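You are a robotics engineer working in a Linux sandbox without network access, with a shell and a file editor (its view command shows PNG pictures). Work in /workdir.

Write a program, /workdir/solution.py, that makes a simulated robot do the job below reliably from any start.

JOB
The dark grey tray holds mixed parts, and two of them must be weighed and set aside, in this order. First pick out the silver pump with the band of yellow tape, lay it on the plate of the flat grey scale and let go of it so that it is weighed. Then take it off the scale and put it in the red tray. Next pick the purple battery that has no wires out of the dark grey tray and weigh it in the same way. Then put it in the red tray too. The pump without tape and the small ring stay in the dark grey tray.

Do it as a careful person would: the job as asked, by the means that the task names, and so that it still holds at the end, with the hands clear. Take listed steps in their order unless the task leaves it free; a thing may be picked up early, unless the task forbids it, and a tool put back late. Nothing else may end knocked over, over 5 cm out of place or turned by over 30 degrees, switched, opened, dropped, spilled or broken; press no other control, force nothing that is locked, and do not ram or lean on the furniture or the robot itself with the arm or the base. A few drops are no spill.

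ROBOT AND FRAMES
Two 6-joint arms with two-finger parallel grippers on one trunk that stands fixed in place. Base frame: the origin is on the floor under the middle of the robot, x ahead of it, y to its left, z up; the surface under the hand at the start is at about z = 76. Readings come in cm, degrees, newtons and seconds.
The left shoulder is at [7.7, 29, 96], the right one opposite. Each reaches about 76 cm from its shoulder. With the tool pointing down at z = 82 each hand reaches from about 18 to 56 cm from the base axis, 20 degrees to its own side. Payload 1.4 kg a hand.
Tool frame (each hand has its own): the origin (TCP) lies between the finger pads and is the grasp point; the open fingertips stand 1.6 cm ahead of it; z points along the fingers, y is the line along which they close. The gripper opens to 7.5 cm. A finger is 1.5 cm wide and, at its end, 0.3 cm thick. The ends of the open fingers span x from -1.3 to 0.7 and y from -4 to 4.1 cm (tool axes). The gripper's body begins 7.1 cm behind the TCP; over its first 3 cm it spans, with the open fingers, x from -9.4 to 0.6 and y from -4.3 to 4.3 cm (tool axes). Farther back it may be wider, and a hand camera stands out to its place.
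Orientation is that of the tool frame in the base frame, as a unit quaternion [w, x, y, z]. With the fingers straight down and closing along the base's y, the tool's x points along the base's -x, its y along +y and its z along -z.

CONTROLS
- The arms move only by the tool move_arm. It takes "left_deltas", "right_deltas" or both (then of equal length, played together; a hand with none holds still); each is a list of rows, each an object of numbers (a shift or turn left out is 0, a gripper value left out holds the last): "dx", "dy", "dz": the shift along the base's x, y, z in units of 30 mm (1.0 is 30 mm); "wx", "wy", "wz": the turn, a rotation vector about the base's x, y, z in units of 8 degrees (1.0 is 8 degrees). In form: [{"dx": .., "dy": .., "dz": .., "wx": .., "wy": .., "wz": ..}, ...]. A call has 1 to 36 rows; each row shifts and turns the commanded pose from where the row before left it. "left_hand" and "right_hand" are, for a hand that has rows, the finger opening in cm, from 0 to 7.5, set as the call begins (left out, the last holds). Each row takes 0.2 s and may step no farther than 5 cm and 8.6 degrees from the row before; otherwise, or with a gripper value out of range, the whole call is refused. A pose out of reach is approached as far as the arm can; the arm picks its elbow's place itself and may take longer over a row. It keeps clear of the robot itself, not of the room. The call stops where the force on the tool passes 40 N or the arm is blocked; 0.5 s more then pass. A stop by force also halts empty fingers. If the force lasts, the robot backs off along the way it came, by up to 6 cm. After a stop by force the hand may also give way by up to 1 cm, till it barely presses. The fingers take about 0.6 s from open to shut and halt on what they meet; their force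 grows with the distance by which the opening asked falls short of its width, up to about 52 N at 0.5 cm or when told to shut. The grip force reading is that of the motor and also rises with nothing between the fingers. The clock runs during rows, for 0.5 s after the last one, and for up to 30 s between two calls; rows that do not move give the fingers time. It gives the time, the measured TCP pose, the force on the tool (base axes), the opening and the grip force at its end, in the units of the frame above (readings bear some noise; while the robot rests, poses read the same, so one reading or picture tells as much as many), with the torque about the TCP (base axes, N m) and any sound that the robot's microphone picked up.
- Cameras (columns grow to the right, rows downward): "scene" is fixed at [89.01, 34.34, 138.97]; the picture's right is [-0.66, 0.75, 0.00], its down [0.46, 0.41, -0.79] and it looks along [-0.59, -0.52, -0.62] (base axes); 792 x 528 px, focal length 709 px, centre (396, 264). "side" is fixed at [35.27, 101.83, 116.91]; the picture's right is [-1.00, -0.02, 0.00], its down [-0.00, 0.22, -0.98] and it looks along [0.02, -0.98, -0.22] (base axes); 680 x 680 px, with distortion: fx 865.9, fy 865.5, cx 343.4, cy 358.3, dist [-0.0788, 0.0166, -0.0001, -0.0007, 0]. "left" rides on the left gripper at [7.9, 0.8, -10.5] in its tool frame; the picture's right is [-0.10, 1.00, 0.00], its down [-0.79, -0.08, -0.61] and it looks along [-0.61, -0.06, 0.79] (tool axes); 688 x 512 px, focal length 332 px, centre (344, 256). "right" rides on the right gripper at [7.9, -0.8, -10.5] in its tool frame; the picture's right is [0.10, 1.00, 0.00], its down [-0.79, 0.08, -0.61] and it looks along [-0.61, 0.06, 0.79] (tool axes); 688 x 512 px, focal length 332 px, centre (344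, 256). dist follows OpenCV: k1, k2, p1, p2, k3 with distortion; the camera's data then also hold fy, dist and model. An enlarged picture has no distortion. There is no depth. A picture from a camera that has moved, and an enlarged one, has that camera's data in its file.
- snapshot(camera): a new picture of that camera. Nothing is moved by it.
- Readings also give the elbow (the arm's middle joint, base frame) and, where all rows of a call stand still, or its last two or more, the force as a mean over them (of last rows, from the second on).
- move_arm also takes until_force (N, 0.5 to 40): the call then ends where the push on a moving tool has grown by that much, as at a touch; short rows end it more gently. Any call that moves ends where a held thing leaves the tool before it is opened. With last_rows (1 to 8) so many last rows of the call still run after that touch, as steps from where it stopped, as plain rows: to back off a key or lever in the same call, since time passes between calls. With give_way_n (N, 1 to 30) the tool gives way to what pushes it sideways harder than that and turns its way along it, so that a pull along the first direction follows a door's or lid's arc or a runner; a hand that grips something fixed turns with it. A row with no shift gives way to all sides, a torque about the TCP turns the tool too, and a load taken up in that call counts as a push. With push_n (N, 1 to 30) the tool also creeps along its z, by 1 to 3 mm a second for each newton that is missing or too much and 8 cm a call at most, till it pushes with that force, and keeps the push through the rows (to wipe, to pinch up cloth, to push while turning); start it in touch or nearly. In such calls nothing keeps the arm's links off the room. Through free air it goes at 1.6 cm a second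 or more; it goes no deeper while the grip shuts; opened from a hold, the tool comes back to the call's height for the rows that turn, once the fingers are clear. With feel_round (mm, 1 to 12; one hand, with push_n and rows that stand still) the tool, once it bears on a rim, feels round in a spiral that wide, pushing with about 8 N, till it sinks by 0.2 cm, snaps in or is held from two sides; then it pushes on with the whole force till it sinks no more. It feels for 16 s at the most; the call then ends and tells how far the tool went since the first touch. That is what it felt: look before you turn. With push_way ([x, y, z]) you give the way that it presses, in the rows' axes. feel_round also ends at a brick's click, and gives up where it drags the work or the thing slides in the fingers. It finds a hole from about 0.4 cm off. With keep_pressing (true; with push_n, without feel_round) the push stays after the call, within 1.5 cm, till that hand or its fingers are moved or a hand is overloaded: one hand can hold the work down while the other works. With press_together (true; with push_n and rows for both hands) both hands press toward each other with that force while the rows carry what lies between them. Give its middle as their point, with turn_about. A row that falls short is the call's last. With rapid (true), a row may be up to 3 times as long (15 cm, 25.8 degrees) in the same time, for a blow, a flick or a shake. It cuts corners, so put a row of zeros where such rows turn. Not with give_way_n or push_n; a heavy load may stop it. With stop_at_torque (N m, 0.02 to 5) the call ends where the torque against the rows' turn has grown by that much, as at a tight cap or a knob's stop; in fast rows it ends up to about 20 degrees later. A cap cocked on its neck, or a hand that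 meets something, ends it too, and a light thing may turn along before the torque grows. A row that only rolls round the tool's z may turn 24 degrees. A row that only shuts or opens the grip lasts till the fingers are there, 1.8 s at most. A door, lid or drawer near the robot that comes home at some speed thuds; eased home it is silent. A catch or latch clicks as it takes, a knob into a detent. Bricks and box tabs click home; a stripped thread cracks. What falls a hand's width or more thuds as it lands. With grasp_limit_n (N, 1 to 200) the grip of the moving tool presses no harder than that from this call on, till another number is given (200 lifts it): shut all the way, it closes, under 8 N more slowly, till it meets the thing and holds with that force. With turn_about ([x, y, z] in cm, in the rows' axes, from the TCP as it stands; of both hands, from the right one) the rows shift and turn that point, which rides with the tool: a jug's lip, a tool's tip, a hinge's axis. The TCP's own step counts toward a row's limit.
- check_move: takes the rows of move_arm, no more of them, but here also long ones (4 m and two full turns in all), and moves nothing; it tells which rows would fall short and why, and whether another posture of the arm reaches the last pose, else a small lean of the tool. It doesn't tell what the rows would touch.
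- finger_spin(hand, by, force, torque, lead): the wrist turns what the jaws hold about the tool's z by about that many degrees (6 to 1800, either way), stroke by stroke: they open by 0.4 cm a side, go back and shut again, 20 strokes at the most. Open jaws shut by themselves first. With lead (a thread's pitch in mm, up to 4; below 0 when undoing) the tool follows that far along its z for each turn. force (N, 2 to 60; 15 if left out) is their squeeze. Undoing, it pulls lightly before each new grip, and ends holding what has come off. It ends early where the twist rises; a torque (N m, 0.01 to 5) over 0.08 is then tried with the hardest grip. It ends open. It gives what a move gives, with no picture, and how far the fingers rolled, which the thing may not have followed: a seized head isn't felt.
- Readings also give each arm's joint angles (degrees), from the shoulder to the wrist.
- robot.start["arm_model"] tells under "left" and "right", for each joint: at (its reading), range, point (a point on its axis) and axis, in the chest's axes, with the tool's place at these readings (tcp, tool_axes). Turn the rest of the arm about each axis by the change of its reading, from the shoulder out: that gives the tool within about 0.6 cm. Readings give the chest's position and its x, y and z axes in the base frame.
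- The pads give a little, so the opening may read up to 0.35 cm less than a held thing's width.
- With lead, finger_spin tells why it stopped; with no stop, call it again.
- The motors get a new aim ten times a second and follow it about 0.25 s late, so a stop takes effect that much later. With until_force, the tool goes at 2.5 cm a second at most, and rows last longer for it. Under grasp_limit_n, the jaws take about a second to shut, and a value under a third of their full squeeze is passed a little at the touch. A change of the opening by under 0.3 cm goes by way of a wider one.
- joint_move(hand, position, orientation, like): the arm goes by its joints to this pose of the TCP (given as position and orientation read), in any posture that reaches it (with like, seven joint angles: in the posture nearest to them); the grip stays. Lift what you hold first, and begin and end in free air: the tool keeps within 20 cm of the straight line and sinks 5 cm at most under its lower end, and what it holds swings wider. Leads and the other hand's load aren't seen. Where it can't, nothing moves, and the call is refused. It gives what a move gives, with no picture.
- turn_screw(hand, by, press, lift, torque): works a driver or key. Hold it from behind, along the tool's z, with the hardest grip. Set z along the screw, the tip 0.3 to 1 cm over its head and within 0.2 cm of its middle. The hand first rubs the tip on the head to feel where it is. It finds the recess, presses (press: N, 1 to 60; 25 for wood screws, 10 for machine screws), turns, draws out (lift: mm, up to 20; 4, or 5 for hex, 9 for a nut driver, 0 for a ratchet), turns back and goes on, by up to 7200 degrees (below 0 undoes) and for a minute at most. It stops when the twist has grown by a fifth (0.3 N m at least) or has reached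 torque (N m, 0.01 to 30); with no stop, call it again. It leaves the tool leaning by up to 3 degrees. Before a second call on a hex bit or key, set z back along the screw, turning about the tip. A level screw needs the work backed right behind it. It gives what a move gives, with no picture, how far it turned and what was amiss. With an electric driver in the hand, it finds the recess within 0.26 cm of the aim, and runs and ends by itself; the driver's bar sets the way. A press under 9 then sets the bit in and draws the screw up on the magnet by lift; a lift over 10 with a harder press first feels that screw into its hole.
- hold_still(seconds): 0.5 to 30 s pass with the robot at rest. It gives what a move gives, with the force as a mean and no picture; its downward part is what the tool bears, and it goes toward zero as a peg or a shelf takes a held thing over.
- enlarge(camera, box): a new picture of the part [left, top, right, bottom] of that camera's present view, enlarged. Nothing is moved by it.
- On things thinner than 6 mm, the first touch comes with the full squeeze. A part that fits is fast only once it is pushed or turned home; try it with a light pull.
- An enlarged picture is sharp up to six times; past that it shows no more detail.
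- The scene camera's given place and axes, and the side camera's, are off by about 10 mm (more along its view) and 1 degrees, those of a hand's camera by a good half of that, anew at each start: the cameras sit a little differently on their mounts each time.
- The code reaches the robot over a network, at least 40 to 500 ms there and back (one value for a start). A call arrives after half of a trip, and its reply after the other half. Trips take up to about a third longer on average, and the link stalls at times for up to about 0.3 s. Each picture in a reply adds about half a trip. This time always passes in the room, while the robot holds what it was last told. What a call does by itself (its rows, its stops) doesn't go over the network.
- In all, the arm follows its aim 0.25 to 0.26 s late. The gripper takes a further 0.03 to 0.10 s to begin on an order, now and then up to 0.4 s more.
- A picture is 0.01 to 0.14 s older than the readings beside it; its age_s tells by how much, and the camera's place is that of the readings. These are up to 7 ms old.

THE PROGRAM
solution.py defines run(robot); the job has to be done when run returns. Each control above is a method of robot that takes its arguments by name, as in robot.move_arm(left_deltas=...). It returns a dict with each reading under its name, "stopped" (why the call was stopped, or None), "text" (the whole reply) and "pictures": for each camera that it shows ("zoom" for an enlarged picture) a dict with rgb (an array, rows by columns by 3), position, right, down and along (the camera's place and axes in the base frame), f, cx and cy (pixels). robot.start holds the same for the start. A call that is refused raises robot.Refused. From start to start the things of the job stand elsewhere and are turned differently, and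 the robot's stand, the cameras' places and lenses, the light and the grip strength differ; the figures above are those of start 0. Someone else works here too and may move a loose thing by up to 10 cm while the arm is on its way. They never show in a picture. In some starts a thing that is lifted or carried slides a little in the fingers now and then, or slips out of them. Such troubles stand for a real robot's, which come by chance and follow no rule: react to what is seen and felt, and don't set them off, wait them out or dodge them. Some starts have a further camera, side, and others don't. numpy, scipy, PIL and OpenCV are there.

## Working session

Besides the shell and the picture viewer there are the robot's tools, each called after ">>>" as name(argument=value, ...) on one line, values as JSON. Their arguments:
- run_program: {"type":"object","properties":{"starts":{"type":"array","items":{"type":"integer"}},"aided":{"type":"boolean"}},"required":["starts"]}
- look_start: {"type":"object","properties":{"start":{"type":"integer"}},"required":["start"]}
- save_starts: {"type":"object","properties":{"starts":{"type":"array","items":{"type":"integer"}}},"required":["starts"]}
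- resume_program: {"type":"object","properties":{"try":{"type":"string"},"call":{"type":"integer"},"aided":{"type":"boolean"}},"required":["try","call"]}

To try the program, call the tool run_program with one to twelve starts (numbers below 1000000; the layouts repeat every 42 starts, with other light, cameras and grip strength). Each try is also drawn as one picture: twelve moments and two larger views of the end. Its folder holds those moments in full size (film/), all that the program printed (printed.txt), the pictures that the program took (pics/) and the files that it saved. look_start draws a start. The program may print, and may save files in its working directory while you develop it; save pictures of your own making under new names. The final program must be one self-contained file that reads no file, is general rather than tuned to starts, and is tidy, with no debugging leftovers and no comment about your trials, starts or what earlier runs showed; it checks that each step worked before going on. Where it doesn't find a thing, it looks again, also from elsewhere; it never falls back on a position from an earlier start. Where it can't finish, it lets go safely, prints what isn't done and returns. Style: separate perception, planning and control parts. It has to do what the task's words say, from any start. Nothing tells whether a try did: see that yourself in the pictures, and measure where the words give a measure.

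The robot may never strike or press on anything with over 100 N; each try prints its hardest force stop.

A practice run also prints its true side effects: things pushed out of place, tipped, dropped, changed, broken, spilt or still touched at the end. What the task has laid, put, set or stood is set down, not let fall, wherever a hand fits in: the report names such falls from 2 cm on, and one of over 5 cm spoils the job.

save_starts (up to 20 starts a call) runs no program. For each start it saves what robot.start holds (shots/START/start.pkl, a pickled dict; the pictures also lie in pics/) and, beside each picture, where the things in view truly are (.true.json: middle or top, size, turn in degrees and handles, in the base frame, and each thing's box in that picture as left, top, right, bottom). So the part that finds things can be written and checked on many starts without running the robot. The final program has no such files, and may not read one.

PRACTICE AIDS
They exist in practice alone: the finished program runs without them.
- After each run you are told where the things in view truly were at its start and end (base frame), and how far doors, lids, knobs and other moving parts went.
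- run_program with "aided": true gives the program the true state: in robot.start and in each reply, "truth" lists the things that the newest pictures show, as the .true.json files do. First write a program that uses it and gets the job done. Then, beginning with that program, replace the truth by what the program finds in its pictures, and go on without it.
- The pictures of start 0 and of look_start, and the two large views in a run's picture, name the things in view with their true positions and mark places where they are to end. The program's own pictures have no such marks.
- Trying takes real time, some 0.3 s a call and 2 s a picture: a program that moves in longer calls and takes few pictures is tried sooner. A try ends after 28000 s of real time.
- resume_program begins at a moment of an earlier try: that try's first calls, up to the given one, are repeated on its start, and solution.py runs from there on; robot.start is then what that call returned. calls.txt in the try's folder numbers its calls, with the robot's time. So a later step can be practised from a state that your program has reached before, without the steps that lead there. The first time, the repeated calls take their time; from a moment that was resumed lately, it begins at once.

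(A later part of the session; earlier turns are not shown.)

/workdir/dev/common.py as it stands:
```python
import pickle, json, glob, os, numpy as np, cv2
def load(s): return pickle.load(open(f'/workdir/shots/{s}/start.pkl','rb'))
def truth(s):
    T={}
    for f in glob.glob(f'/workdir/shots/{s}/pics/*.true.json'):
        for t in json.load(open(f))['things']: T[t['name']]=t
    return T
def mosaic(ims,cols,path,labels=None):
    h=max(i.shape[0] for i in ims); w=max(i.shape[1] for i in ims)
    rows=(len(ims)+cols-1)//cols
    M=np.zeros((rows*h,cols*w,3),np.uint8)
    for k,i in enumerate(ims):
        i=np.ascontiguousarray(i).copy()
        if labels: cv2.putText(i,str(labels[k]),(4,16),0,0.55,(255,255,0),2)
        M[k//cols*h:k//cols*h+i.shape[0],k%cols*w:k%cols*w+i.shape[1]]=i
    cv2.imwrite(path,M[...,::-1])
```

View /tmp/a.png

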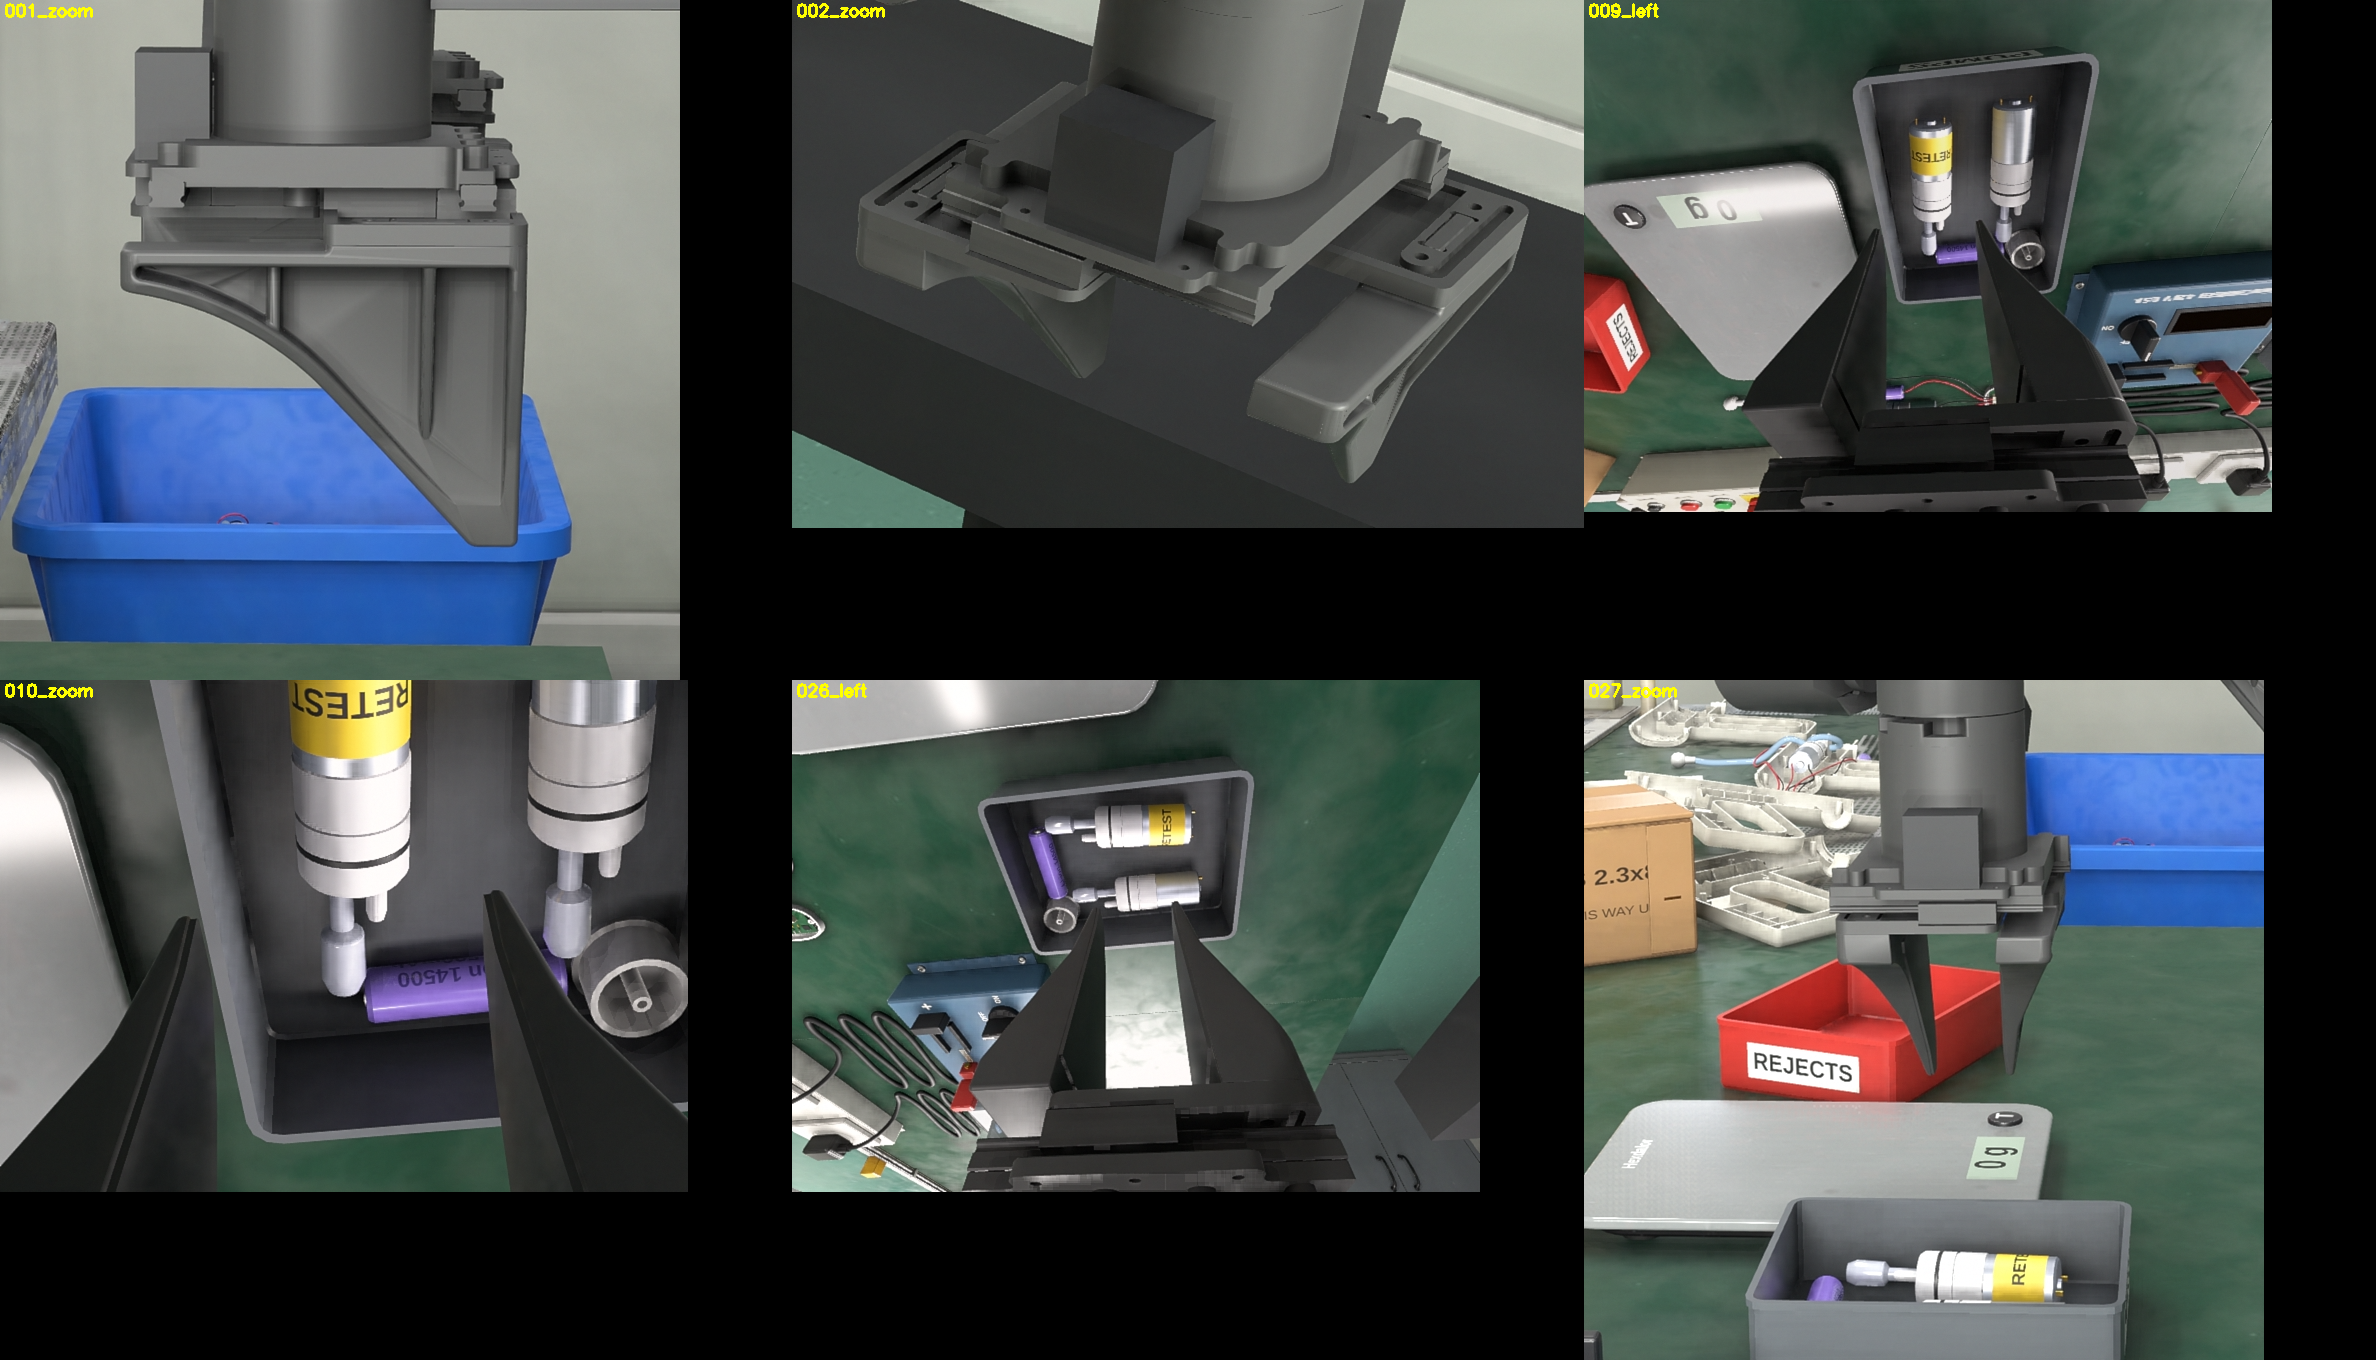

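```bash
cd /workdir/dev; python3 -c "
from common import *
from scipy.spatial.transform import Rotation as Rot
np.set_printoptions(precision=2,suppress=True,linewidth=200)
for s in range(0,30,2):
    S=load(s); out=[]
    for h in ['left','right']:
        m=S['arm_model'][h]; R=np.array(m['tool_axes']).T
        q=S[h+'_orientation']; R=Rot.from_quat([*q[1:],q[0]]).as_matrix()
        P=S['pictures'][h]
        out+= [R.T@(P['position']-S[h+'_position']), R.T@P['along'], R.T@P['right']]
    print(s,*out)
ss=[7,12,13,17,19,21,24,26,28]
mosaic([cv2.resize(load(s)['pictures'][h]['rgb'],None,fx=.5,fy=.5,interpolation=cv2.INTER_AREA) for s in ss for h in ('left','right')],6,f'/tmp/a.png',[s for s in ss for h in 'ab'])
"
```

```text
0 [  7.93   0.71 -10.52] [-0.61 -0.06  0.79] [-0.1  1.  -0. ] [  8.    -0.77 -10.47] [-0.61  0.06  0.79] [ 0.1  1.  -0. ]
2 [  7.91   0.72 -10.53] [-0.61 -0.06  0.79] [-0.1  1.  -0. ] [  7.9   -0.74 -10.39] [-0.61  0.06  0.79] [0.1 1.  0. ]
4 [  7.88   0.74 -10.55] [-0.61 -0.06  0.79] [-0.1  1.  -0. ] [  7.95  -0.84 -10.48] [-0.61  0.06  0.79] [0.1 1.  0. ]
6 [  7.92   0.75 -10.52] [-0.61 -0.06  0.79] [-0.1  1.   0. ] [  7.95  -0.74 -10.47] [-0.61  0.06  0.79] [0.1 1.  0. ]
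8 [  7.85   0.83 -10.55] [-0.61 -0.06  0.79] [-0.1  1.  -0. ] [  7.87  -0.88 -10.47] [-0.61  0.06  0.79] [ 0.1  1.  -0. ]
10 [  8.     0.76 -10.52] [-0.61 -0.06  0.79] [-0.1  1.   0. ] [  7.95  -0.73 -10.46] [-0.61  0.06  0.79] [ 0.1  1.  -0. ]
12 [  7.92   0.83 -10.54] [-0.61 -0.06  0.79] [-0.1  1.   0. ] [  7.82  -0.73 -10.45] [-0.61  0.06  0.79] [ 0.1  1.  -0. ]
14 [  7.95   0.72 -10.53] [-0.61 -0.06  0.79] [-0.1  1.  -0. ] [  7.97  -0.73 -10.47] [-0.61  0.06  0.79] [ 0.1  1.  -0. ]
16 [  7.92   0.72 -10.55] [-0.61 -0.06  0.79] [-0.1  1.   0. ] [  7.99  -0.77 -10.46] [-0.61  0.06  0.79] [ 0.1  1.  -0. ]
18 [  7.89   0.79 -10.52] [-0.61 -0.06  0.79] [-0.1  1.   0. ] [  7.94  -0.85 -10.45] [-0.61  0.06  0.79] [ 0.1  1.  -0. ]
20 [  7.93   0.68 -10.55] [-0.61 -0.06  0.79] [-0.1  1.  -0. ] [  7.97  -0.8  -10.46] [-0.61  0.06  0.79] [0.1 1.  0. ]
22 [  7.85   0.73 -10.54] [-0.61 -0.06  0.79] [-0.1  1.   0. ] [  7.97  -0.85 -10.47] [-0.61  0.06  0.79] [ 0.1  1.  -0. ]
24 [  7.92   0.74 -10.51] [-0.61 -0.06  0.79] [-0.1  1.  -0. ] [  7.95  -0.79 -10.43] [-0.61  0.06  0.79] [0.09 1.   0.  ]
26 [  7.86   0.76 -10.54] [-0.61 -0.06  0.79] [-0.1  1.   0. ] [  7.9   -0.82 -10.46] [-0.61  0.06  0.79] [0.1 1.  0. ]
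28 [  7.87   0.82 -10.55] [-0.61 -0.06  0.79] [-0.1  1.   0. ] [  7.89  -0.83 -10.44] [-0.61  0.06  0.79] [0.1 1.  0. ]
```

View /tmp/a.png

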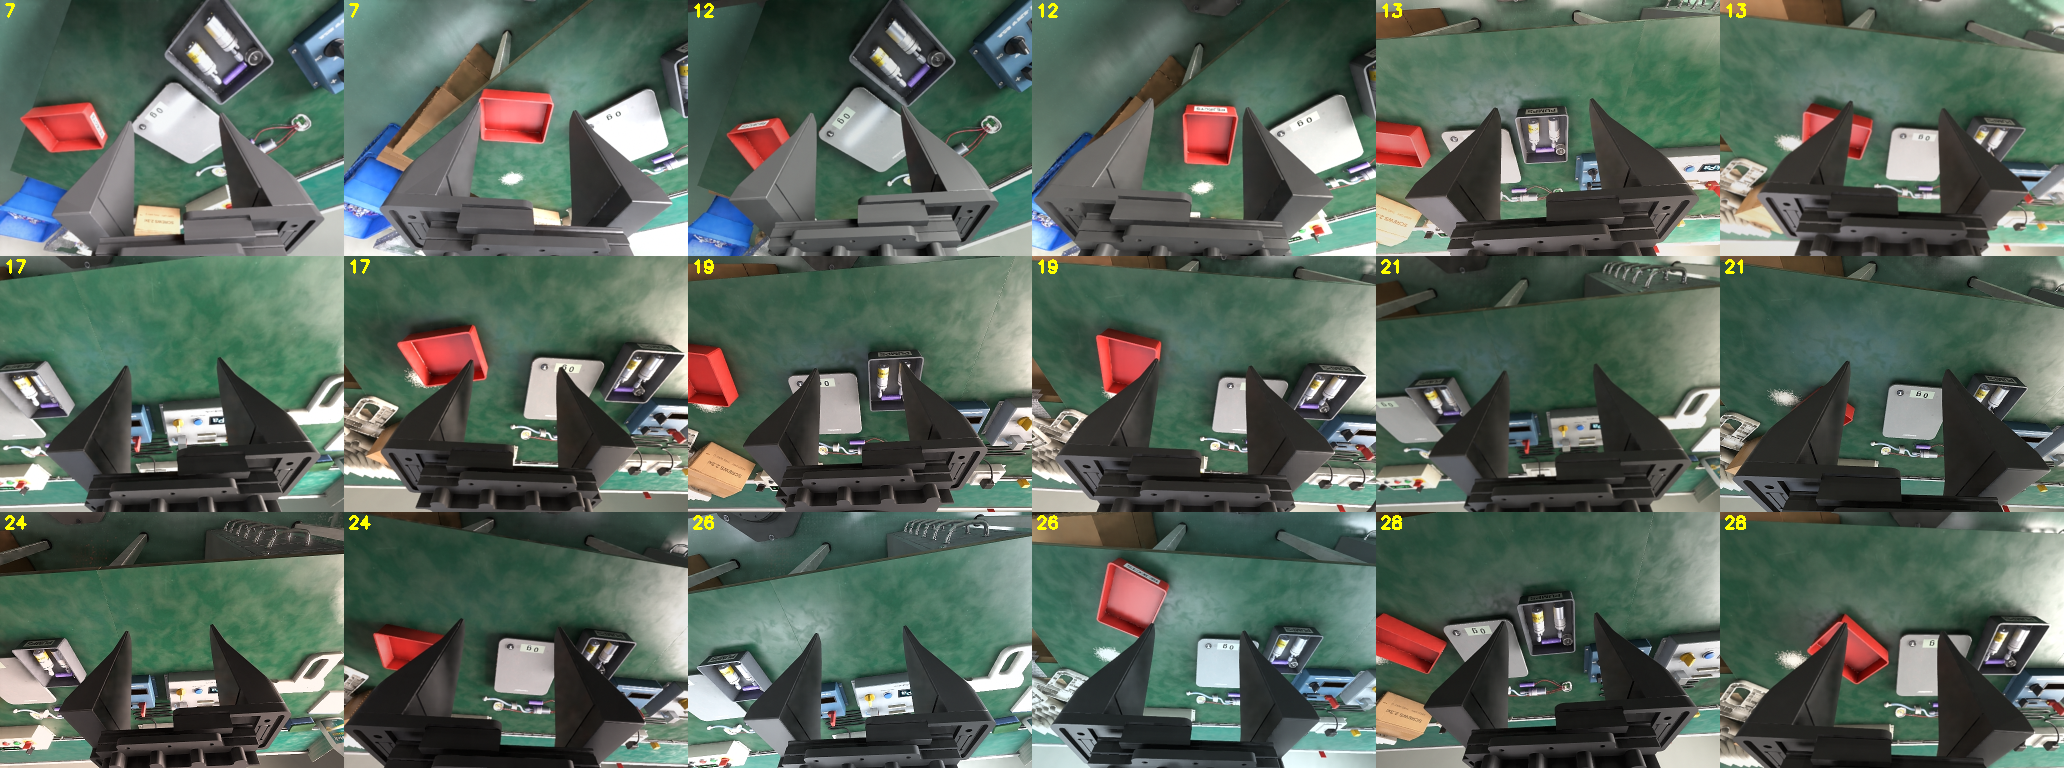

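```bash
cd /workdir; cat > dev/base0.py <<'E'
import numpy as np, pickle
from scipy.spatial.transform import Rotation as Rot
def pose(r,h):
    q=r[h+'_orientation']; return np.array(r[h+'_position']), Rot.from_quat([q[1],q[2],q[3],q[0]]).as_matrix()
DOWN=np.diag([-1.,1,-1])
def orient(yaw,pitch=0,roll=0):
    return (Rot.from_euler('z',yaw,degrees=True)*Rot.from_euler('x',roll,degrees=True)*Rot.from_euler('y',-pitch,degrees=True)).as_matrix()@DOWN
def rows(dp,rv,n=None):
    n=n or max(1,int(np.ceil(max(np.linalg.norm(dp)/3,np.linalg.norm(rv)/7))))
    return [dict(dx=dp[0]/3/n,dy=dp[1]/3/n,dz=dp[2]/3/n,wx=rv[0]/8/n,wy=rv[1]/8/n,wz=rv[2]/8/n)]*n
class B:
    def __init__(s,robot):
        s.r=robot; s.last=robot.start; s.log=[]
    def go(s,h,p,R,w=None):
        p0,R0=pose(s.last,h)
        rv=Rot.from_matrix(R@R0.T).as_rotvec(degrees=True)
        kw={h+'_deltas':rows(np.array(p)-p0,rv)+[{}]*2}
        if w is not None: kw[h+'_hand']=w
        s.last=s.r.move_arm(**kw)
        p1,R1=pose(s.last,h)
        print(h,np.round(p,1),np.round(p1-p,2),np.round(Rot.from_matrix(R1@R.T).as_rotvec(degrees=True),1),s.last[h+'_joint angles'],s.last['stopped'])
    def snap(s,h,tag,box=None):
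        r=s.r.snapshot(camera=h) if box is None else s.r.enlarge(camera=h,box=box)
        P=list(r['pictures'].values())[0]
        s.log.append(dict(tag=tag,hand=h,pic=P,read={k:v for k,v in s.last.items() if k not in('pictures','text','truth')}))
    def save(s):
        pickle.dump(dict(log=s.log,truth=s.r.start['truth'],start={k:v for k,v in s.r.start.items() if k!='pictures'}),open('data.pkl','wb'))
E
cp dev/base0.py solution.py; cat >> solution.py <<'E'
def run(robot):
    b=B(robot); T={t['name']:t for t in robot.start['truth']}
    tray=np.array(T['pump tray']['centre']); ty=T['pump tray']['yaw']+90
    pump=np.array(T['yellow-taped pump']['centre']); bat=np.array(T['bare battery cell']['centre']); pan=np.array(T['bench scale pan']['top']); red=np.array(T['reject tray']['centre'])
    az=lambda p,s:np.degrees(np.arctan2(p[1]-30*s,p[0]-6))
    for h,s in (('right',-1),('left',1)):
        b.go(h,[32,20*s,101],orient(0,5),7.5); b.snap(h,'survey')
        b.go(h,[27,20*s,86],orient(0,-15),7.5); b.snap(h,'f75'); b.snap(h,'f75z',[194,170,494,393])
        b.go(h,[27,20*s,86],orient(0,-15),3); b.snap(h,'f30')
        b.go(h,[27,40*s,98],orient(0,0),4.5)
    h='left'
    b.go(h,[*(pump[:2]+[-2,0]),92],orient(ty,5)); b.snap(h,'trayhi')
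    b.go(h,[*pump[:2],83],orient(ty-4,20),4.0); b.snap(h,'pump')
    b.go(h,[*bat[:2],88],orient(ty-45,15),3.0)
    b.go(h,[*bat[:2],83],orient(ty-90,20,-10),3.0); b.snap(h,'bat')
    b.go(h,[*bat[:2],90],orient(ty-45,15),3.0)
    p=pan+[-3,3,0]
    b.go(h,[*p[:2],88],orient(az(p,1),28),3.0); b.snap(h,'scalehi')
    b.go(h,[*p[:2],82],orient(az(p,1),28),3.0); b.snap(h,'scale')
    b.go(h,[*p[:2],90],orient(az(p,1),28),3.0)
    b.go(h,[27,40,98],orient(0,0),4.5)
    h='right'
    if ty<10:
        b.go(h,[*p[:2],90],orient(az(p,-1),25),4.5); b.snap(h,'scalehi')
        b.go(h,[*p[:2],83],orient(az(p,-1),25),4.5); b.snap(h,'scale')
        b.go(h,[*p[:2],90],orient(az(p,-1),25),4.5)
    b.go(h,[*red[:2],92],orient(az(red,-1),20),2.4); b.snap(h,'redhi')
    b.go(h,[*red[:2],84],orient(az(red,-1)+40,20),2.4); b.snap(h,'red')
    b.save()
E
```

```text
(no output)
```

>>> run_program(starts=[0,7,13,17], aided=true)

```text
start 0: the program ran to its end; ended at 55 s after 39 calls; force stops 0; side effects: none; picture: runs/004_start0/film.png
truly, at the start (base frame, cm): yellow-taped pump middle [45.0, 9.5, 77.5], turned -4.0 degrees; bench scale pan top [54.8, -5.0, 77.8], turned -90.0 degrees; reject tray middle [53.4, -25.7, 78.0], turned 158.0 degrees; bare battery cell middle [50.4, 11.9, 77.0], turned -89.0 degrees; bare pump middle [44.4, 14.6, 77.5], turned 0.0 degrees; bench scale tare button middle [44.4, -10.5, 77.9], slid to -0.0 (shut 0.0, open 0.2); pump tray middle [45.0, 12.0, 78.0], turned -90.0 degrees; spare bottle collar middle [50.6, 16.1, 77.1], turned -90.0 degrees; bench scale middle [53.0, -5.0, 76.9], turned -90.0 degrees; charger power switch middle [57.6, 25.0, 80.5], turned to 0.0 degrees (shut 0.0, open 90.0); charger contact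 slide middle [64.0, 33.6, 81.4], slid to 1.6 (shut 0.0, open 1.6)
truly, at the end (base frame, cm): yellow-taped pump middle [45.0, 9.5, 77.5], turned -4.0 degrees; bench scale pan top [54.8, -5.0, 77.8], turned -90.0 degrees; reject tray middle [53.4, -25.7, 78.0], turned 158.0 degrees; bare battery cell middle [50.4, 11.9, 77.0], turned -89.0 degrees; bench scale tare button middle [44.4, -10.5, 77.9], slid to -0.0 (shut 0.0, open 0.2); laid-out set's intake weight middle [69.9, -15.8, 76.7], turned 90.0 degrees; bench scale middle [53.0, -5.0, 76.9], turned -90.0 degrees; intake tube middle [70.7, -10.7, 76.8]; laid-out set's lamp plate middle [74.7, -11.2, 76.2], turned 0.0 degrees; laid-out set's bottle collar middle [71.7, -5.9, 77.4], turned 143.0 degrees; feed tube middle [73.4, -2.4, 77.6]; red stop button middle [86.0, -27.2, 81.7], slid to -0.0 (shut 0.0, open 0.3); green start button middle [86.0, -22.5, 81.7], slid to -0.0 (shut 0.0, open 0.3); laid-out set's battery cell middle [69.9, 1.5, 76.7], turned 90.0 degrees; counter zero button middle [86.0, -32.2, 81.7], slid to -0.0 (shut 0.0, open 0.3); line mains switch middle [86.4, -17.5, 82.4], turned to 90.0 degrees (shut 0.0, open 90.0)
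truly, parts that move: bench scale tare button slides from 0 (shut) to 2 (open) mm: -0 at the start, -0 to -0 on the way, -0 at the end; charger power switch turns from 0 (shut) to 90 (open) degrees: 0 at the start, 0 to 0 on the way, 0 at the end; charger contact slide slides from 0 (shut) to 16 (open) mm: 16 at the start, 16 to 16 on the way, 16 at the end; tester vent valve turns from 0 (shut) to 90 (open) degrees: 0 at the start, 0 to 0 on the way, 0 at the end; tester run button slides from 0 (shut) to 3 (open) mm: -0 at the start, -0 to -0 on the way, -0 at the end; red stop button slides from 0 (shut) to 3 (open) mm: -0 at the start, -0 to -0 on the way, -0 at the end; green start button slides from 0 (shut) to 3 (open) mm: -0 at the start, -0 to -0 on the way, -0 at the end; counter zero button slides from 0 (shut) to 3 (open) mm: -0 at the start, -0 to -0 on the way, -0 at the end
right [ 32 -20 101] [-0.14  0.25 -0.04] [ 0.   0.3 -0.1] [19.5, 6.6, 0.0, 90.2, 78.7, 91.6, 19.6] None
right [ 27 -20  86] [ 0.28 -0.08  0.34] [-0.2 -1.   0. ] [18.7, 19.6, 0.0, 113.2, 60.5, 85.8, 18.2] None
right [ 27 -20  86] [-0.04 -0.04 -0.13] [ 0.1  0.2 -0. ] [18.6, 20.6, 0.0, 113.5, 60.3, 85.1, 17.9] None
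right [ 27 -40  98] [-0.23 -0.14 -0.32] [ 0.   1.  -0.2] [-21.8, 0.7, 0.0, 104.8, 75.4, 90.3, -21.6] None
left [ 32  20 101] [ 0.16  0.01 -0.13] [-0.2  0.4  0.1] [18.8, 7.1, 0.0, 90.0, 78.6, 91.3, 18.8] None
left [27 20 86] [ 0.24 -0.06  0.34] [ 0.6 -1.3  0. ] [19.1, 19.4, 0.0, 113.4, 60.3, 86.1, 18.8] None
left [27 20 86] [-0.11 -0.11 -0.01] [-0.1  0.1 -0.2] [18.9, 20.3, 0.0, 113.7, 60.3, 85.0, 18.0] None
left [27 40 98] [-0.4   0.11 -0.65] [-0.3  1.5  0.2] [-21.9, 0.9, 0.0, 105.5, 75.1, 90.2, -21.7] None
left [43.   9.5 92. ] [-0.05  0.04  0.48] [-0.4 -0.7 -0.7] [27.2, 39.3, 0.0, 63.5, 72.0, 92.2, 26.5] None
left [45.   9.5 83. ] [-0.03  0.13 -0.45] [0.6 0.8 0.8] [28.5, 36.4, 0.0, 91.8, 34.4, 98.5, 24.0] None
left [50.4 11.9 88. ] [ 0.23 -0.06  0.81] [-0.5 -1.1  0.1] [22.1, 45.0, 0.0, 62.2, 57.7, 84.2, -22.2] None
left [50.4 11.9 83. ] [ 0.19 -0.14 -0.08] [ 0.6  0.1 -0.4] [19.5, 63.5, 0.0, 41.6, 77.7, 68.4, -69.6] None
left [50.4 11.9 90. ] [-0.33  0.12 -1.02] [-0.4  0.8 -0.2] [21.9, 45.6, 0.0, 60.6, 60.6, 83.5, -22.4] None
left [51.8 -2.  88. ] [0.22 0.04 1.14] [-0.3 -0.9 -0.1] [34.8, 52.8, 0.0, 50.2, 48.0, 90.1, -0.3] None
left [51.8 -2.  82. ] [0.21 0.02 0.31] [-0.  -0.3  0. ] [34.8, 56.0, 0.0, 59.8, 36.1, 90.1, 0.0] None
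left [51.8 -2.  90. ] [-0.17  0.18 -1.92] [ 0.9  1.3 -0.1] [34.9, 55.2, 0.0, 47.5, 51.0, 90.0, -0.1] None
left [27 40 98] [-0.17 -0.49  0.73] [-0.3 -0.5  0.5] [-20.9, -0.8, 0.0, 103.7, 76.8, 89.6, -20.5] None
right [51.8 -2.  90. ] [-0.02 -0.1   0.4 ] [ 0.6 -0.1 -0. ] [31.2, 49.6, 0.0, 52.2, 52.9, 89.5, 0.0] None
right [51.8 -2.  83. ] [0.29 0.21 0.47] [ 0.4 -0.5  0.2] [31.4, 52.4, 0.0, 62.9, 39.1, 89.9, -0.1] None
right [51.8 -2.  90. ] [-0.4  -0.11 -2.06] [-1.3  1.6  0.1] [31.7, 51.7, 0.0, 53.4, 51.9, 90.2, -0.1] None
right [ 53.4 -25.7  92. ] [-0.1   0.19  0.26] [-0.3 -0.3 -0. ] [5.6, 37.6, 0.0, 67.5, 54.6, 90.5, 0.3] None
right [ 53.4 -25.7  84. ] [0.4  0.04 1.6 ] [ 0.4 -1.2 -0.1] [3.8, 42.4, 0.0, 74.4, 46.7, 76.6, -39.5] None

start 7: the program ran to its end; ended at 45 s after 34 calls; force stops 0; side effects: none; picture: runs/004_start7/film.png
truly, at the start (base frame, cm): yellow-taped pump middle [28.6, 35.0, 77.5], turned 41.0 degrees; bench scale pan top [45.8, 31.7, 77.8], turned -45.0 degrees; reject tray middle [41.6, 2.2, 78.0], turned -178.0 degrees; bare battery cell middle [30.8, 40.5, 77.0], turned -44.0 degrees; bare pump middle [24.6, 38.2, 77.5], turned 45.0 degrees; pump tray middle [26.9, 36.8, 78.0], turned -45.0 degrees; spare bottle collar middle [27.9, 43.6, 77.1], turned -45.0 degrees; bench scale tare button middle [42.4, 20.4, 77.9], slid to -0.0 (shut 0.0, open 0.2); bench scale middle [44.5, 30.4, 76.9], turned -45.0 degrees; charger power switch middle [26.6, 54.9, 80.5], turned to 0.0 degrees (shut 0.0, open 90.0); black cell lead middle [48.5, 49.4, 76.3]; laid-out set's battery cell middle [51.9, 46.9, 76.7], turned 135.0 degrees; red cell lead middle [46.9, 52.9, 76.4]; charger contact slide middle [25.0, 65.5,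 81.4], slid to 1.6 (shut 0.0, open 1.6); black motor lead middle [47.4, 55.7, 76.9]; laid-out set's pump middle [53.7, 50.9, 77.2], turned -45.0 degrees
truly, at the end (base frame, cm): yellow-taped pump middle [28.6, 35.0, 77.5], turned 41.0 degrees; bench scale pan top [45.8, 31.7, 77.8], turned -45.0 degrees; reject tray middle [41.6, 2.2, 78.0], turned -178.0 degrees; bare battery cell middle [30.8, 40.5, 77.0], turned -44.0 degrees; bench scale tare button middle [42.4, 20.4, 77.9], slid to -0.0 (shut 0.0, open 0.2); bare pump middle [24.6, 38.2, 77.5], turned 45.0 degrees; pump tray middle [26.9, 36.8, 78.0], turned -45.0 degrees; spare bottle collar middle [27.9, 43.6, 77.1], turned -45.0 degrees; charger power switch middle [26.6, 54.9, 80.5], turned to 0.0 degrees (shut 0.0, open 90.0); bench scale middle [44.5, 30.4, 76.9], turned -45.0 degrees; charger contact slide middle [25.0, 65.5, 81.4], slid to 1.6 (shut 0.0, open 1.6); black cell lead middle [48.5, 49.4, 76.3]; red cell lead middle [46.9, 52.9, 76.4]; black motor lead middle [47.4, 55.7, 76.9]; laid-out set's battery cell middle [51.9, 46.9, 76.7], turned 135.0 degrees; laid-out set's switch panel middle [44.9, 59.0, 76.4], turned 45.0 degrees
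truly, parts that move: bench scale tare button slides from 0 (shut) to 2 (open) mm: -0 at the start, -0 to -0 on the way, -0 at the end; charger power switch turns from 0 (shut) to 90 (open) degrees: 0 at the start, 0 to 0 on the way, 0 at the end; charger contact slide slides from 0 (shut) to 16 (open) mm: 16 at the start, 16 to 16 on the way, 16 at the end
right [ 32 -20 101] [ 0.05 -0.01 -0.1 ] [-0.2  0.3  0.1] [19.1, 6.9, 0.0, 90.0, 78.7, 91.8, 19.0] None
right [ 27 -20  86] [0.11 0.04 0.34] [ 0.1 -1.1 -0.1] [18.8, 19.2, 0.0, 113.7, 60.2, 85.5, 18.4] None
right [ 27 -20  86] [-0.13 -0.07 -0.12] [-0.2  0.2  0. ] [18.7, 20.5, 0.0, 113.8, 60.2, 85.3, 18.2] None
right [ 27 -40  98] [-0.17  0.16 -0.34] [-0.1  1.5 -0.3] [-21.0, 1.0, 0.0, 104.6, 75.7, 90.6, -20.7] None
left [ 32  20 101] [-0.08  0.   -0.01] [-0.2  0.4 -0.5] [19.0, 6.5, 0.0, 90.2, 78.8, 91.3, 18.5] None
left [27 20 86] [ 0.17 -0.05  0.28] [ 0.5 -1.   0.3] [18.9, 19.7, 0.0, 113.4, 60.4, 85.8, 18.8] None
left [27 20 86] [-0.03  0.04 -0.14] [0.  0.1 0. ] [18.6, 20.5, 0.0, 113.7, 60.1, 85.3, 18.1] None
left [27 40 98] [-0.14 -0.01 -0.46] [0.1 1.1 0.1] [-21.2, 0.9, 0.0, 105.0, 75.2, 90.5, -21.1] None
left [26.6 35.  92. ] [ 0.1  -0.06  0.53] [-0.3 -0.3 -0.4] [-17.3, -7.5, 0.0, 123.4, 59.4, 92.0, 27.2] None
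left [28.6 35.  83. ] [ 0.09  0.06 -0.16] [ 0.4 -0.5  0.3] [-10.5, -5.8, 0.0, 146.9, 20.8, 100.3, 29.2] None
left [30.8 40.5 88. ] [-0.35 -0.08 -0.08] [ 0.2 -0.1  0.5] [-23.0, -1.0, 0.0, 128.3, 38.6, 84.5, -21.9] None
left [30.8 40.5 83. ] [ 0.08 -0.06  0.2 ] [ 0.3  0.1 -0.3] [-27.7, 14.9, 0.0, 122.7, 45.8, 68.2, -71.9] None
left [30.8 40.5 90. ] [-0.19  0.09 -0.61] [-0.9  0.3 -0.5] [-23.7, -1.0, 0.0, 124.6, 43.2, 83.3, -23.2] None
left [42.8 34.7 88. ] [-0.14 -0.05  0.45] [ 0.7 -0.   0.2] [-6.9, 9.8, 0.0, 118.1, 24.0, 91.0, 0.2] None
left [42.8 34.7 82. ] [0.59 0.18 0.42] [ 0.3 -0.9  0.3] [-7.3, 17.8, 0.0, 123.9, 9.4, 90.2, 0.2] None
left [42.8 34.7 90. ] [-0.41 -0.18 -0.87] [-0.2  1.2 -0.1] [-7.1, 9.7, 0.0, 116.1, 27.6, 89.9, 0.1] None
left [27 40 98] [ 0.27 -0.13  0.27] [-0.7 -0.1  0.2] [-21.5, 0.8, 0.0, 103.2, 76.2, 89.3, -21.3] None
right [41.6  2.2 92. ] [-0.06 -0.34  0.43] [ 0.8 -0.3 -0.1] [41.7, 37.5, 0.0, 67.3, 54.3, 89.5, -0.2] None
right [41.6  2.2 84. ] [0.01 0.44 0.13] [-0.1 -0.8  0.3] [41.5, 44.7, 0.0, 73.7, 45.8, 77.6, -39.4] None

start 13: the program ran to its end; ended at 47 s after 39 calls; force stops 0; side effects: none; picture: runs/004_start13/film.png
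truly, at the start (base frame, cm): yellow-taped pump middle [50.0, 9.5, 77.5], turned -4.0 degrees; bench scale pan top [59.8, -5.0, 77.8], turned -90.0 degrees; reject tray middle [49.8, -27.0, 78.0], turned -14.0 degrees; bare battery cell middle [55.4, 11.9, 77.0], turned -89.0 degrees; bare pump middle [49.4, 14.6, 77.5], turned 0.0 degrees; pump tray middle [50.0, 12.0, 78.0], turned -90.0 degrees; bench scale tare button middle [49.4, -10.5, 77.9], slid to -0.0 (shut 0.0, open 0.2); spare bottle collar middle [55.6, 16.1, 77.1], turned -90.0 degrees; bench scale middle [58.0, -5.0, 76.9], turned -90.0 degrees; charger power switch middle [62.6, 25.0, 80.5], turned to 0.0 degrees (shut 0.0, open 90.0)
truly, at the end (base frame, cm): yellow-taped pump middle [50.0, 9.5, 77.5], turned -4.0 degrees; bench scale pan top [59.8, -5.0, 77.8], turned -90.0 degrees; reject tray middle [49.8, -27.0, 78.0], turned -14.0 degrees; bare battery cell middle [55.4, 11.9, 77.0], turned -89.0 degrees; bench scale tare button middle [49.4, -10.5, 77.9], slid to -0.0 (shut 0.0, open 0.2); bench scale middle [58.0, -5.0, 76.9], turned -90.0 degrees; laid-out set's intake weight middle [74.9, -15.8, 76.7], turned 90.0 degrees; intake tube middle [75.7, -10.7, 76.8]; laid-out set's lamp plate middle [79.7, -11.2, 76.2], turned 0.0 degrees; laid-out set's bottle collar middle [76.7, -5.9, 77.4], turned 143.0 degrees; feed tube middle [78.4, -2.4, 77.6]; bare pump middle [49.4, 14.6, 77.5], turned 0.0 degrees; laid-out set's battery cell middle [74.9, 1.5, 76.7], turned 90.0 degrees; pump tray middle [50.0, 12.0, 78.0], turned -90.0 degrees; tester vent valve middle [62.6, 46.3, 80.9], turned to 0.0 degrees (shut 0.0, open 90.0); tester run button middle [62.6, 51.7, 80.2], slid to -0.0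 (shut 0.0, open 0.3)
truly, parts that move: bench scale tare button slides from 0 (shut) to 2 (open) mm: -0 at the start, -0 to -0 on the way, -0 at the end; charger power switch turns from 0 (shut) to 90 (open) degrees: 0 at the start, 0 to 0 on the way, 0 at the end; charger contact slide slides from 0 (shut) to 16 (open) mm: 16 at the start, 16 to 16 on the way, 16 at the end; tester vent valve turns from 0 (shut) to 90 (open) degrees: 0 at the start, 0 to 0 on the way, 0 at the end; tester run button slides from 0 (shut) to 3 (open) mm: -0 at the start, -0 to -0 on the way, -0 at the end
right [ 32 -20 101] [-0.15  0.15 -0.36] [-0.1  0.8  0.1] [19.3, 6.9, 0.0, 90.7, 78.5, 91.4, 19.2] None
right [ 27 -20  86] [ 0.21 -0.14  0.71] [-0.2 -1.4  0. ] [18.7, 18.6, 0.0, 113.5, 60.8, 85.9, 18.2] None
right [ 27 -20  86] [ 0.   -0.02 -0.13] [0.  0.1 0.1] [18.7, 20.5, 0.0, 113.6, 60.2, 85.3, 18.0] None
right [ 27 -40  98] [-0.09  0.02 -0.59] [ 0.5  1.1 -0.3] [-21.6, 1.2, 0.0, 105.0, 75.1, 90.0, -21.1] None
left [ 32  20 101] [-0.05 -0.08 -0.2 ] [-0.   0.6  0.3] [19.1, 6.9, 0.0, 90.2, 78.7, 91.5, 19.4] None
left [27 20 86] [0.45 0.09 0.43] [ 0.1 -1.2 -0.1] [18.6, 19.6, 0.0, 112.8, 60.6, 85.8, 17.9] None
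left [27 20 86] [-0.06  0.08 -0.03] [-0.1  0.1 -0.2] [18.6, 20.4, 0.0, 113.7, 60.3, 85.2, 17.8] None
left [27 40 98] [-0.37 -0.26 -0.59] [-0.1  1.3  0.2] [-21.1, 0.4, 0.0, 105.7, 75.1, 90.4, -20.9] None
left [48.   9.5 92. ] [0.09 0.13 0.44] [-0.4 -1.  -0.4] [24.4, 56.1, 0.0, 33.8, 84.6, 92.1, 23.9] None
left [50.   9.5 83. ] [-0.09  0.11 -0.68] [0.4 1.1 0.6] [25.6, 46.3, 0.0, 75.2, 41.0, 97.4, 21.0] None
left [55.4 11.9 88. ] [ 0.31 -0.33  1.03] [-0.5 -1.9 -0.3] [20.4, 65.3, 0.0, 24.0, 75.1, 83.9, -24.2] None
left [55.4 11.9 83. ] [ 0.03 -0.11  4.73] [ 6.1 -7.1 35. ] [19.5, 68.0, 0.0, 21.4, 77.9, 79.5, -33.7] None
left [55.4 11.9 90. ] [-0.22 -0.04 -1.3 ] [-1.6  0.4 -5.4] [19.6, 69.0, 0.0, 17.2, 80.8, 80.7, -29.5] None
left [56.8 -2.  88. ] [-0.98  5.74  0.35] [ 2.3  4.2 -7.3] [27.1, 70.7, 0.0, 15.9, 70.7, 84.5, -11.3] None
left [56.8 -2.  82. ] [-0.08  0.12 -0.2 ] [0.3 0.4 0.2] [32.2, 76.5, 0.0, 20.6, 55.4, 90.2, 0.1] None
left [56.8 -2.  90. ] [-0.16  0.23 -6.61] [0.1 0.1 0.2] [32.1, 76.7, 0.0, 16.6, 59.0, 90.1, 0.1] None
left [27 40 98] [-0.23 -0.15 -0.63] [-0.2  0.8  0. ] [-21.4, 0.3, 0.0, 105.9, 74.6, 90.1, -21.3] None
right [56.8 -2.  90. ] [-0.84 -1.29  1.42] [ 0.8 -0.9 -1.4] [28.1, 67.4, 0.0, 15.9, 70.5, 90.0, 0.6] None
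right [56.8 -2.  83. ] [-0.08 -0.1   0.2 ] [-0.2  0.4  0.1] [28.8, 69.7, 0.0, 30.0, 55.7, 90.0, -0.1] None
right [56.8 -2.  90. ] [-0.42 -0.26 -5.91] [-0.9  1.8 -0. ] [28.8, 74.6, 0.0, 17.9, 64.5, 90.0, -0.1] None
right [ 49.8 -27.   92. ] [0.24 0.08 0.34] [-0.5 -0.5  0.2] [4.2, 29.0, 0.0, 80.9, 49.6, 90.5, -0.1] None
right [ 49.8 -27.   84. ] [-0.11  0.2   0.91] [ 0.1 -0.8  0.2] [2.9, 33.8, 0.0, 90.3, 39.7, 77.0, -39.5] None

start 17: the program ran to its end; ended at 57 s after 39 calls; force stops 0; side effects: none; picture: runs/004_start17/film.png
truly, at the start (base frame, cm): yellow-taped pump middle [45.0, 4.5, 77.5], turned -4.0 degrees; bench scale pan top [54.8, -10.0, 77.8], turned -90.0 degrees; reject tray middle [43.4, -37.2, 78.0], turned 13.0 degrees; bare battery cell middle [50.4, 6.9, 77.0], turned -89.0 degrees; bench scale tare button middle [44.4, -15.5, 77.9], slid to -0.0 (shut 0.0, open 0.2); bench scale middle [53.0, -10.0, 76.9], turned -90.0 degrees; tester vent valve middle [57.6, 41.3, 80.9], turned to 0.0 degrees (shut 0.0, open 90.0); tester run button middle [57.6, 46.7, 80.2], slid to -0.0 (shut 0.0, open 0.3); pump tray middle [45.0, 7.0, 78.0], turned -90.0 degrees; charger power switch middle [57.6, 20.0, 80.5], turned to 0.0 degrees (shut 0.0, open 90.0); bare pump middle [44.4, 9.6, 77.5], turned 0.0 degrees; charger contact slide middle [64.0, 28.6, 81.4], slid to 1.6 (shut 0.0, open 1.6); tester clamp slide middle [65.2, 56.4, 81.9], slid to 2.0 (shut 0.0, open 2.0); spare bottle collar middle [50.6, 11.1, 77.1], turned -90.0 degrees; laid-out set's intake weight middle [69.9, -20.8, 76.7], turned 90.0 degrees
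truly, at the end (base frame, cm): yellow-taped pump middle [45.0, 4.5, 77.5], turned -4.0 degrees; bench scale pan top [54.8, -10.0, 77.8], turned -90.0 degrees; reject tray middle [43.4, -37.2, 78.0], turned 13.0 degrees; bare battery cell middle [50.4, 6.9, 77.0], turned -89.0 degrees; bench scale tare button middle [44.4, -15.5, 77.9], slid to -0.0 (shut 0.0, open 0.2); bench scale middle [53.0, -10.0, 76.9], turned -90.0 degrees; laid-out set's intake weight middle [69.9, -20.8, 76.7], turned 90.0 degrees; tester vent valve middle [57.6, 41.3, 80.9], turned to 0.0 degrees (shut 0.0, open 90.0); tester run button middle [57.6, 46.7, 80.2], slid to -0.0 (shut 0.0, open 0.3); intake tube middle [70.7, -15.7, 76.8]; laid-out set's lamp plate middle [74.7, -16.2, 76.2], turned 0.0 degrees; laid-out set's bottle collar middle [71.7, -10.9, 77.4], turned 143.0 degrees; bare pump middle [44.4, 9.6, 77.5], turned 0.0 degrees; screw carton middle [79.0, -55.0, 80.9], turned -148.0 degrees; lowest housing shell middle [63.8, -68.9, 76.9], turned -130.0 degrees; charger power switch middle [57.6, 20.0, 80.5], turned to 0.0 degrees (shut 0.0, open 90.0)
truly, parts that move: bench scale tare button slides from 0 (shut) to 2 (open) mm: -0 at the start, -0 to -0 on the way, -0 at the end; tester vent valve turns from 0 (shut) to 90 (open) degrees: 0 at the start, 0 to 0 on the way, 0 at the end; tester run button slides from 0 (shut) to 3 (open) mm: -0 at the start, -0 to -0 on the way, -0 at the end; charger power switch turns from 0 (shut) to 90 (open) degrees: 0 at the start, 0 to 0 on the way, 0 at the end; charger contact slide slides from 0 (shut) to 16 (open) mm: 16 at the start, 16 to 16 on the way, 16 at the end; tester clamp slide slides from 0 (shut) to 20 (open) mm: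 20 at the start, 20 to 20 on the way, 20 at the end
right [ 32 -20 101] [-0.11  0.   -0.43] [0.4 1.  0.2] [18.8, 6.9, 0.0, 90.9, 78.3, 90.9, 18.5] None
right [ 27 -20  86] [0.09 0.01 0.76] [-0.6 -1.6 -0. ] [19.1, 18.4, 0.0, 113.5, 60.9, 86.1, 18.9] None
right [ 27 -20  86] [-0.04  0.07 -0.01] [ 0.1 -0.1 -0. ] [18.8, 20.4, 0.0, 113.6, 60.3, 85.1, 18.2] None
right [ 27 -40  98] [-0.04 -0.03 -0.56] [-0.2  1.  -0.1] [-21.2, 1.0, 0.0, 105.1, 74.9, 90.5, -21.2] None
left [ 32  20 101] [-0.03 -0.11 -0.07] [-0.3  0.1 -0.1] [19.1, 6.5, 0.0, 90.4, 78.4, 91.3, 19.0] None
left [27 20 86] [0.21 0.01 0.27] [ 0.6 -0.6 -0.1] [18.9, 20.1, 0.0, 112.9, 60.8, 85.9, 18.5] None
left [27 20 86] [-0.06  0.   -0.02] [ 0.3  0.2 -0. ] [18.9, 20.6, 0.0, 113.4, 60.5, 85.5, 18.3] None
left [27 40 98] [-0.08  0.22 -0.69] [-0.6  1.   0.3] [-22.2, 1.3, 0.0, 105.0, 74.8, 89.8, -21.8] None
left [43.   4.5 92. ] [-0.06 -0.05  0.66] [-0.4 -0.8 -0.7] [32.7, 47.1, 0.0, 49.7, 77.9, 92.8, 31.9] None
left [45.   4.5 83. ] [-0.01 -0.14 -0.62] [0.5 0.9 0.9] [34.2, 42.7, 0.0, 81.4, 39.6, 100.0, 29.7] None
left [50.4  6.9 88. ] [ 0.02 -0.09  0.85] [-0.6 -1.2 -0.5] [27.6, 50.7, 0.0, 52.1, 61.5, 85.5, -17.3] None
left [50.4  6.9 83. ] [-0.08  0.23 -0.95] [ 1.   0.9 -0.2] [24.5, 74.5, 0.0, 21.9, 85.3, 68.4, -64.0] None
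left [50.4  6.9 90. ] [-0.02  0.03 -0.23] [ 0.1  0.4 -0.3] [27.4, 53.6, 0.0, 44.6, 68.0, 85.3, -17.3] None
left [51.8 -7.  88. ] [ 0.1  -0.11  1.22] [-0.5 -1.6 -0.2] [39.1, 70.6, 0.0, 15.8, 64.0, 90.5, -0.3] None
left [51.8 -7.  82. ] [-0.37  0.28 -1.35] [1.1 0.9 0.3] [39.0, 67.8, 0.0, 40.2, 45.5, 90.4, 0.2] None
left [51.8 -7.  90. ] [ 0.32 -0.25 -1.81] [-0.8 -1.2  0.1] [39.0, 72.4, 0.0, 14.6, 63.6, 90.3, 0.1] None
left [27 40 98] [-0.33  0.13 -1.03] [-0.7  1.6  0.6] [-22.1, 1.3, 0.0, 106.0, 74.5, 89.9, -21.7] None
right [51.8 -7.  90. ] [-0.36 -0.15  0.31] [ 0.6  0.1 -0. ] [26.5, 41.5, 0.0, 66.5, 46.9, 89.5, 0.1] None
right [51.8 -7.  83. ] [0.47 0.24 0.51] [ 0.2 -0.6  0.2] [26.7, 46.5, 0.0, 73.6, 34.3, 90.0, -0.2] None
right [51.8 -7.  90. ] [-0.22 -0.19 -1.59] [-0.7  1.2  0.1] [26.6, 43.9, 0.0, 66.3, 46.2, 90.0, -0.2] None
right [ 43.4 -37.2  92. ] [0.21 0.06 0.55] [-0.5 -0.4 -0.3] [-10.5, 15.9, 0.0, 98.8, 44.8, 90.6, 0.4] None
right [ 43.4 -37.2  84. ] [ 0.04 -0.02  0.86] [ 0.2 -0.8 -0.2] [-12.6, 22.6, 0.0, 107.7, 33.7, 76.7, -39.7] None
```

```bash
cd /workdir/dev; cat >> common.py <<'E'
def data(run): return pickle.load(open(f'/workdir/runs/{run}/data.pkl','rb'))
E
python3 -c "
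from common import *
L=data('004_start17')['log']
L=[l for l in L if l['tag']!='f75']
mosaic([cv2.resize(l['pic']['rgb'],None,fx=.7,fy=.7,interpolation=cv2.INTER_AREA) for l in L],4,'/tmp/a.png',[l['hand']+l['tag'] for l in L])
"
```

```text
(no output)
```

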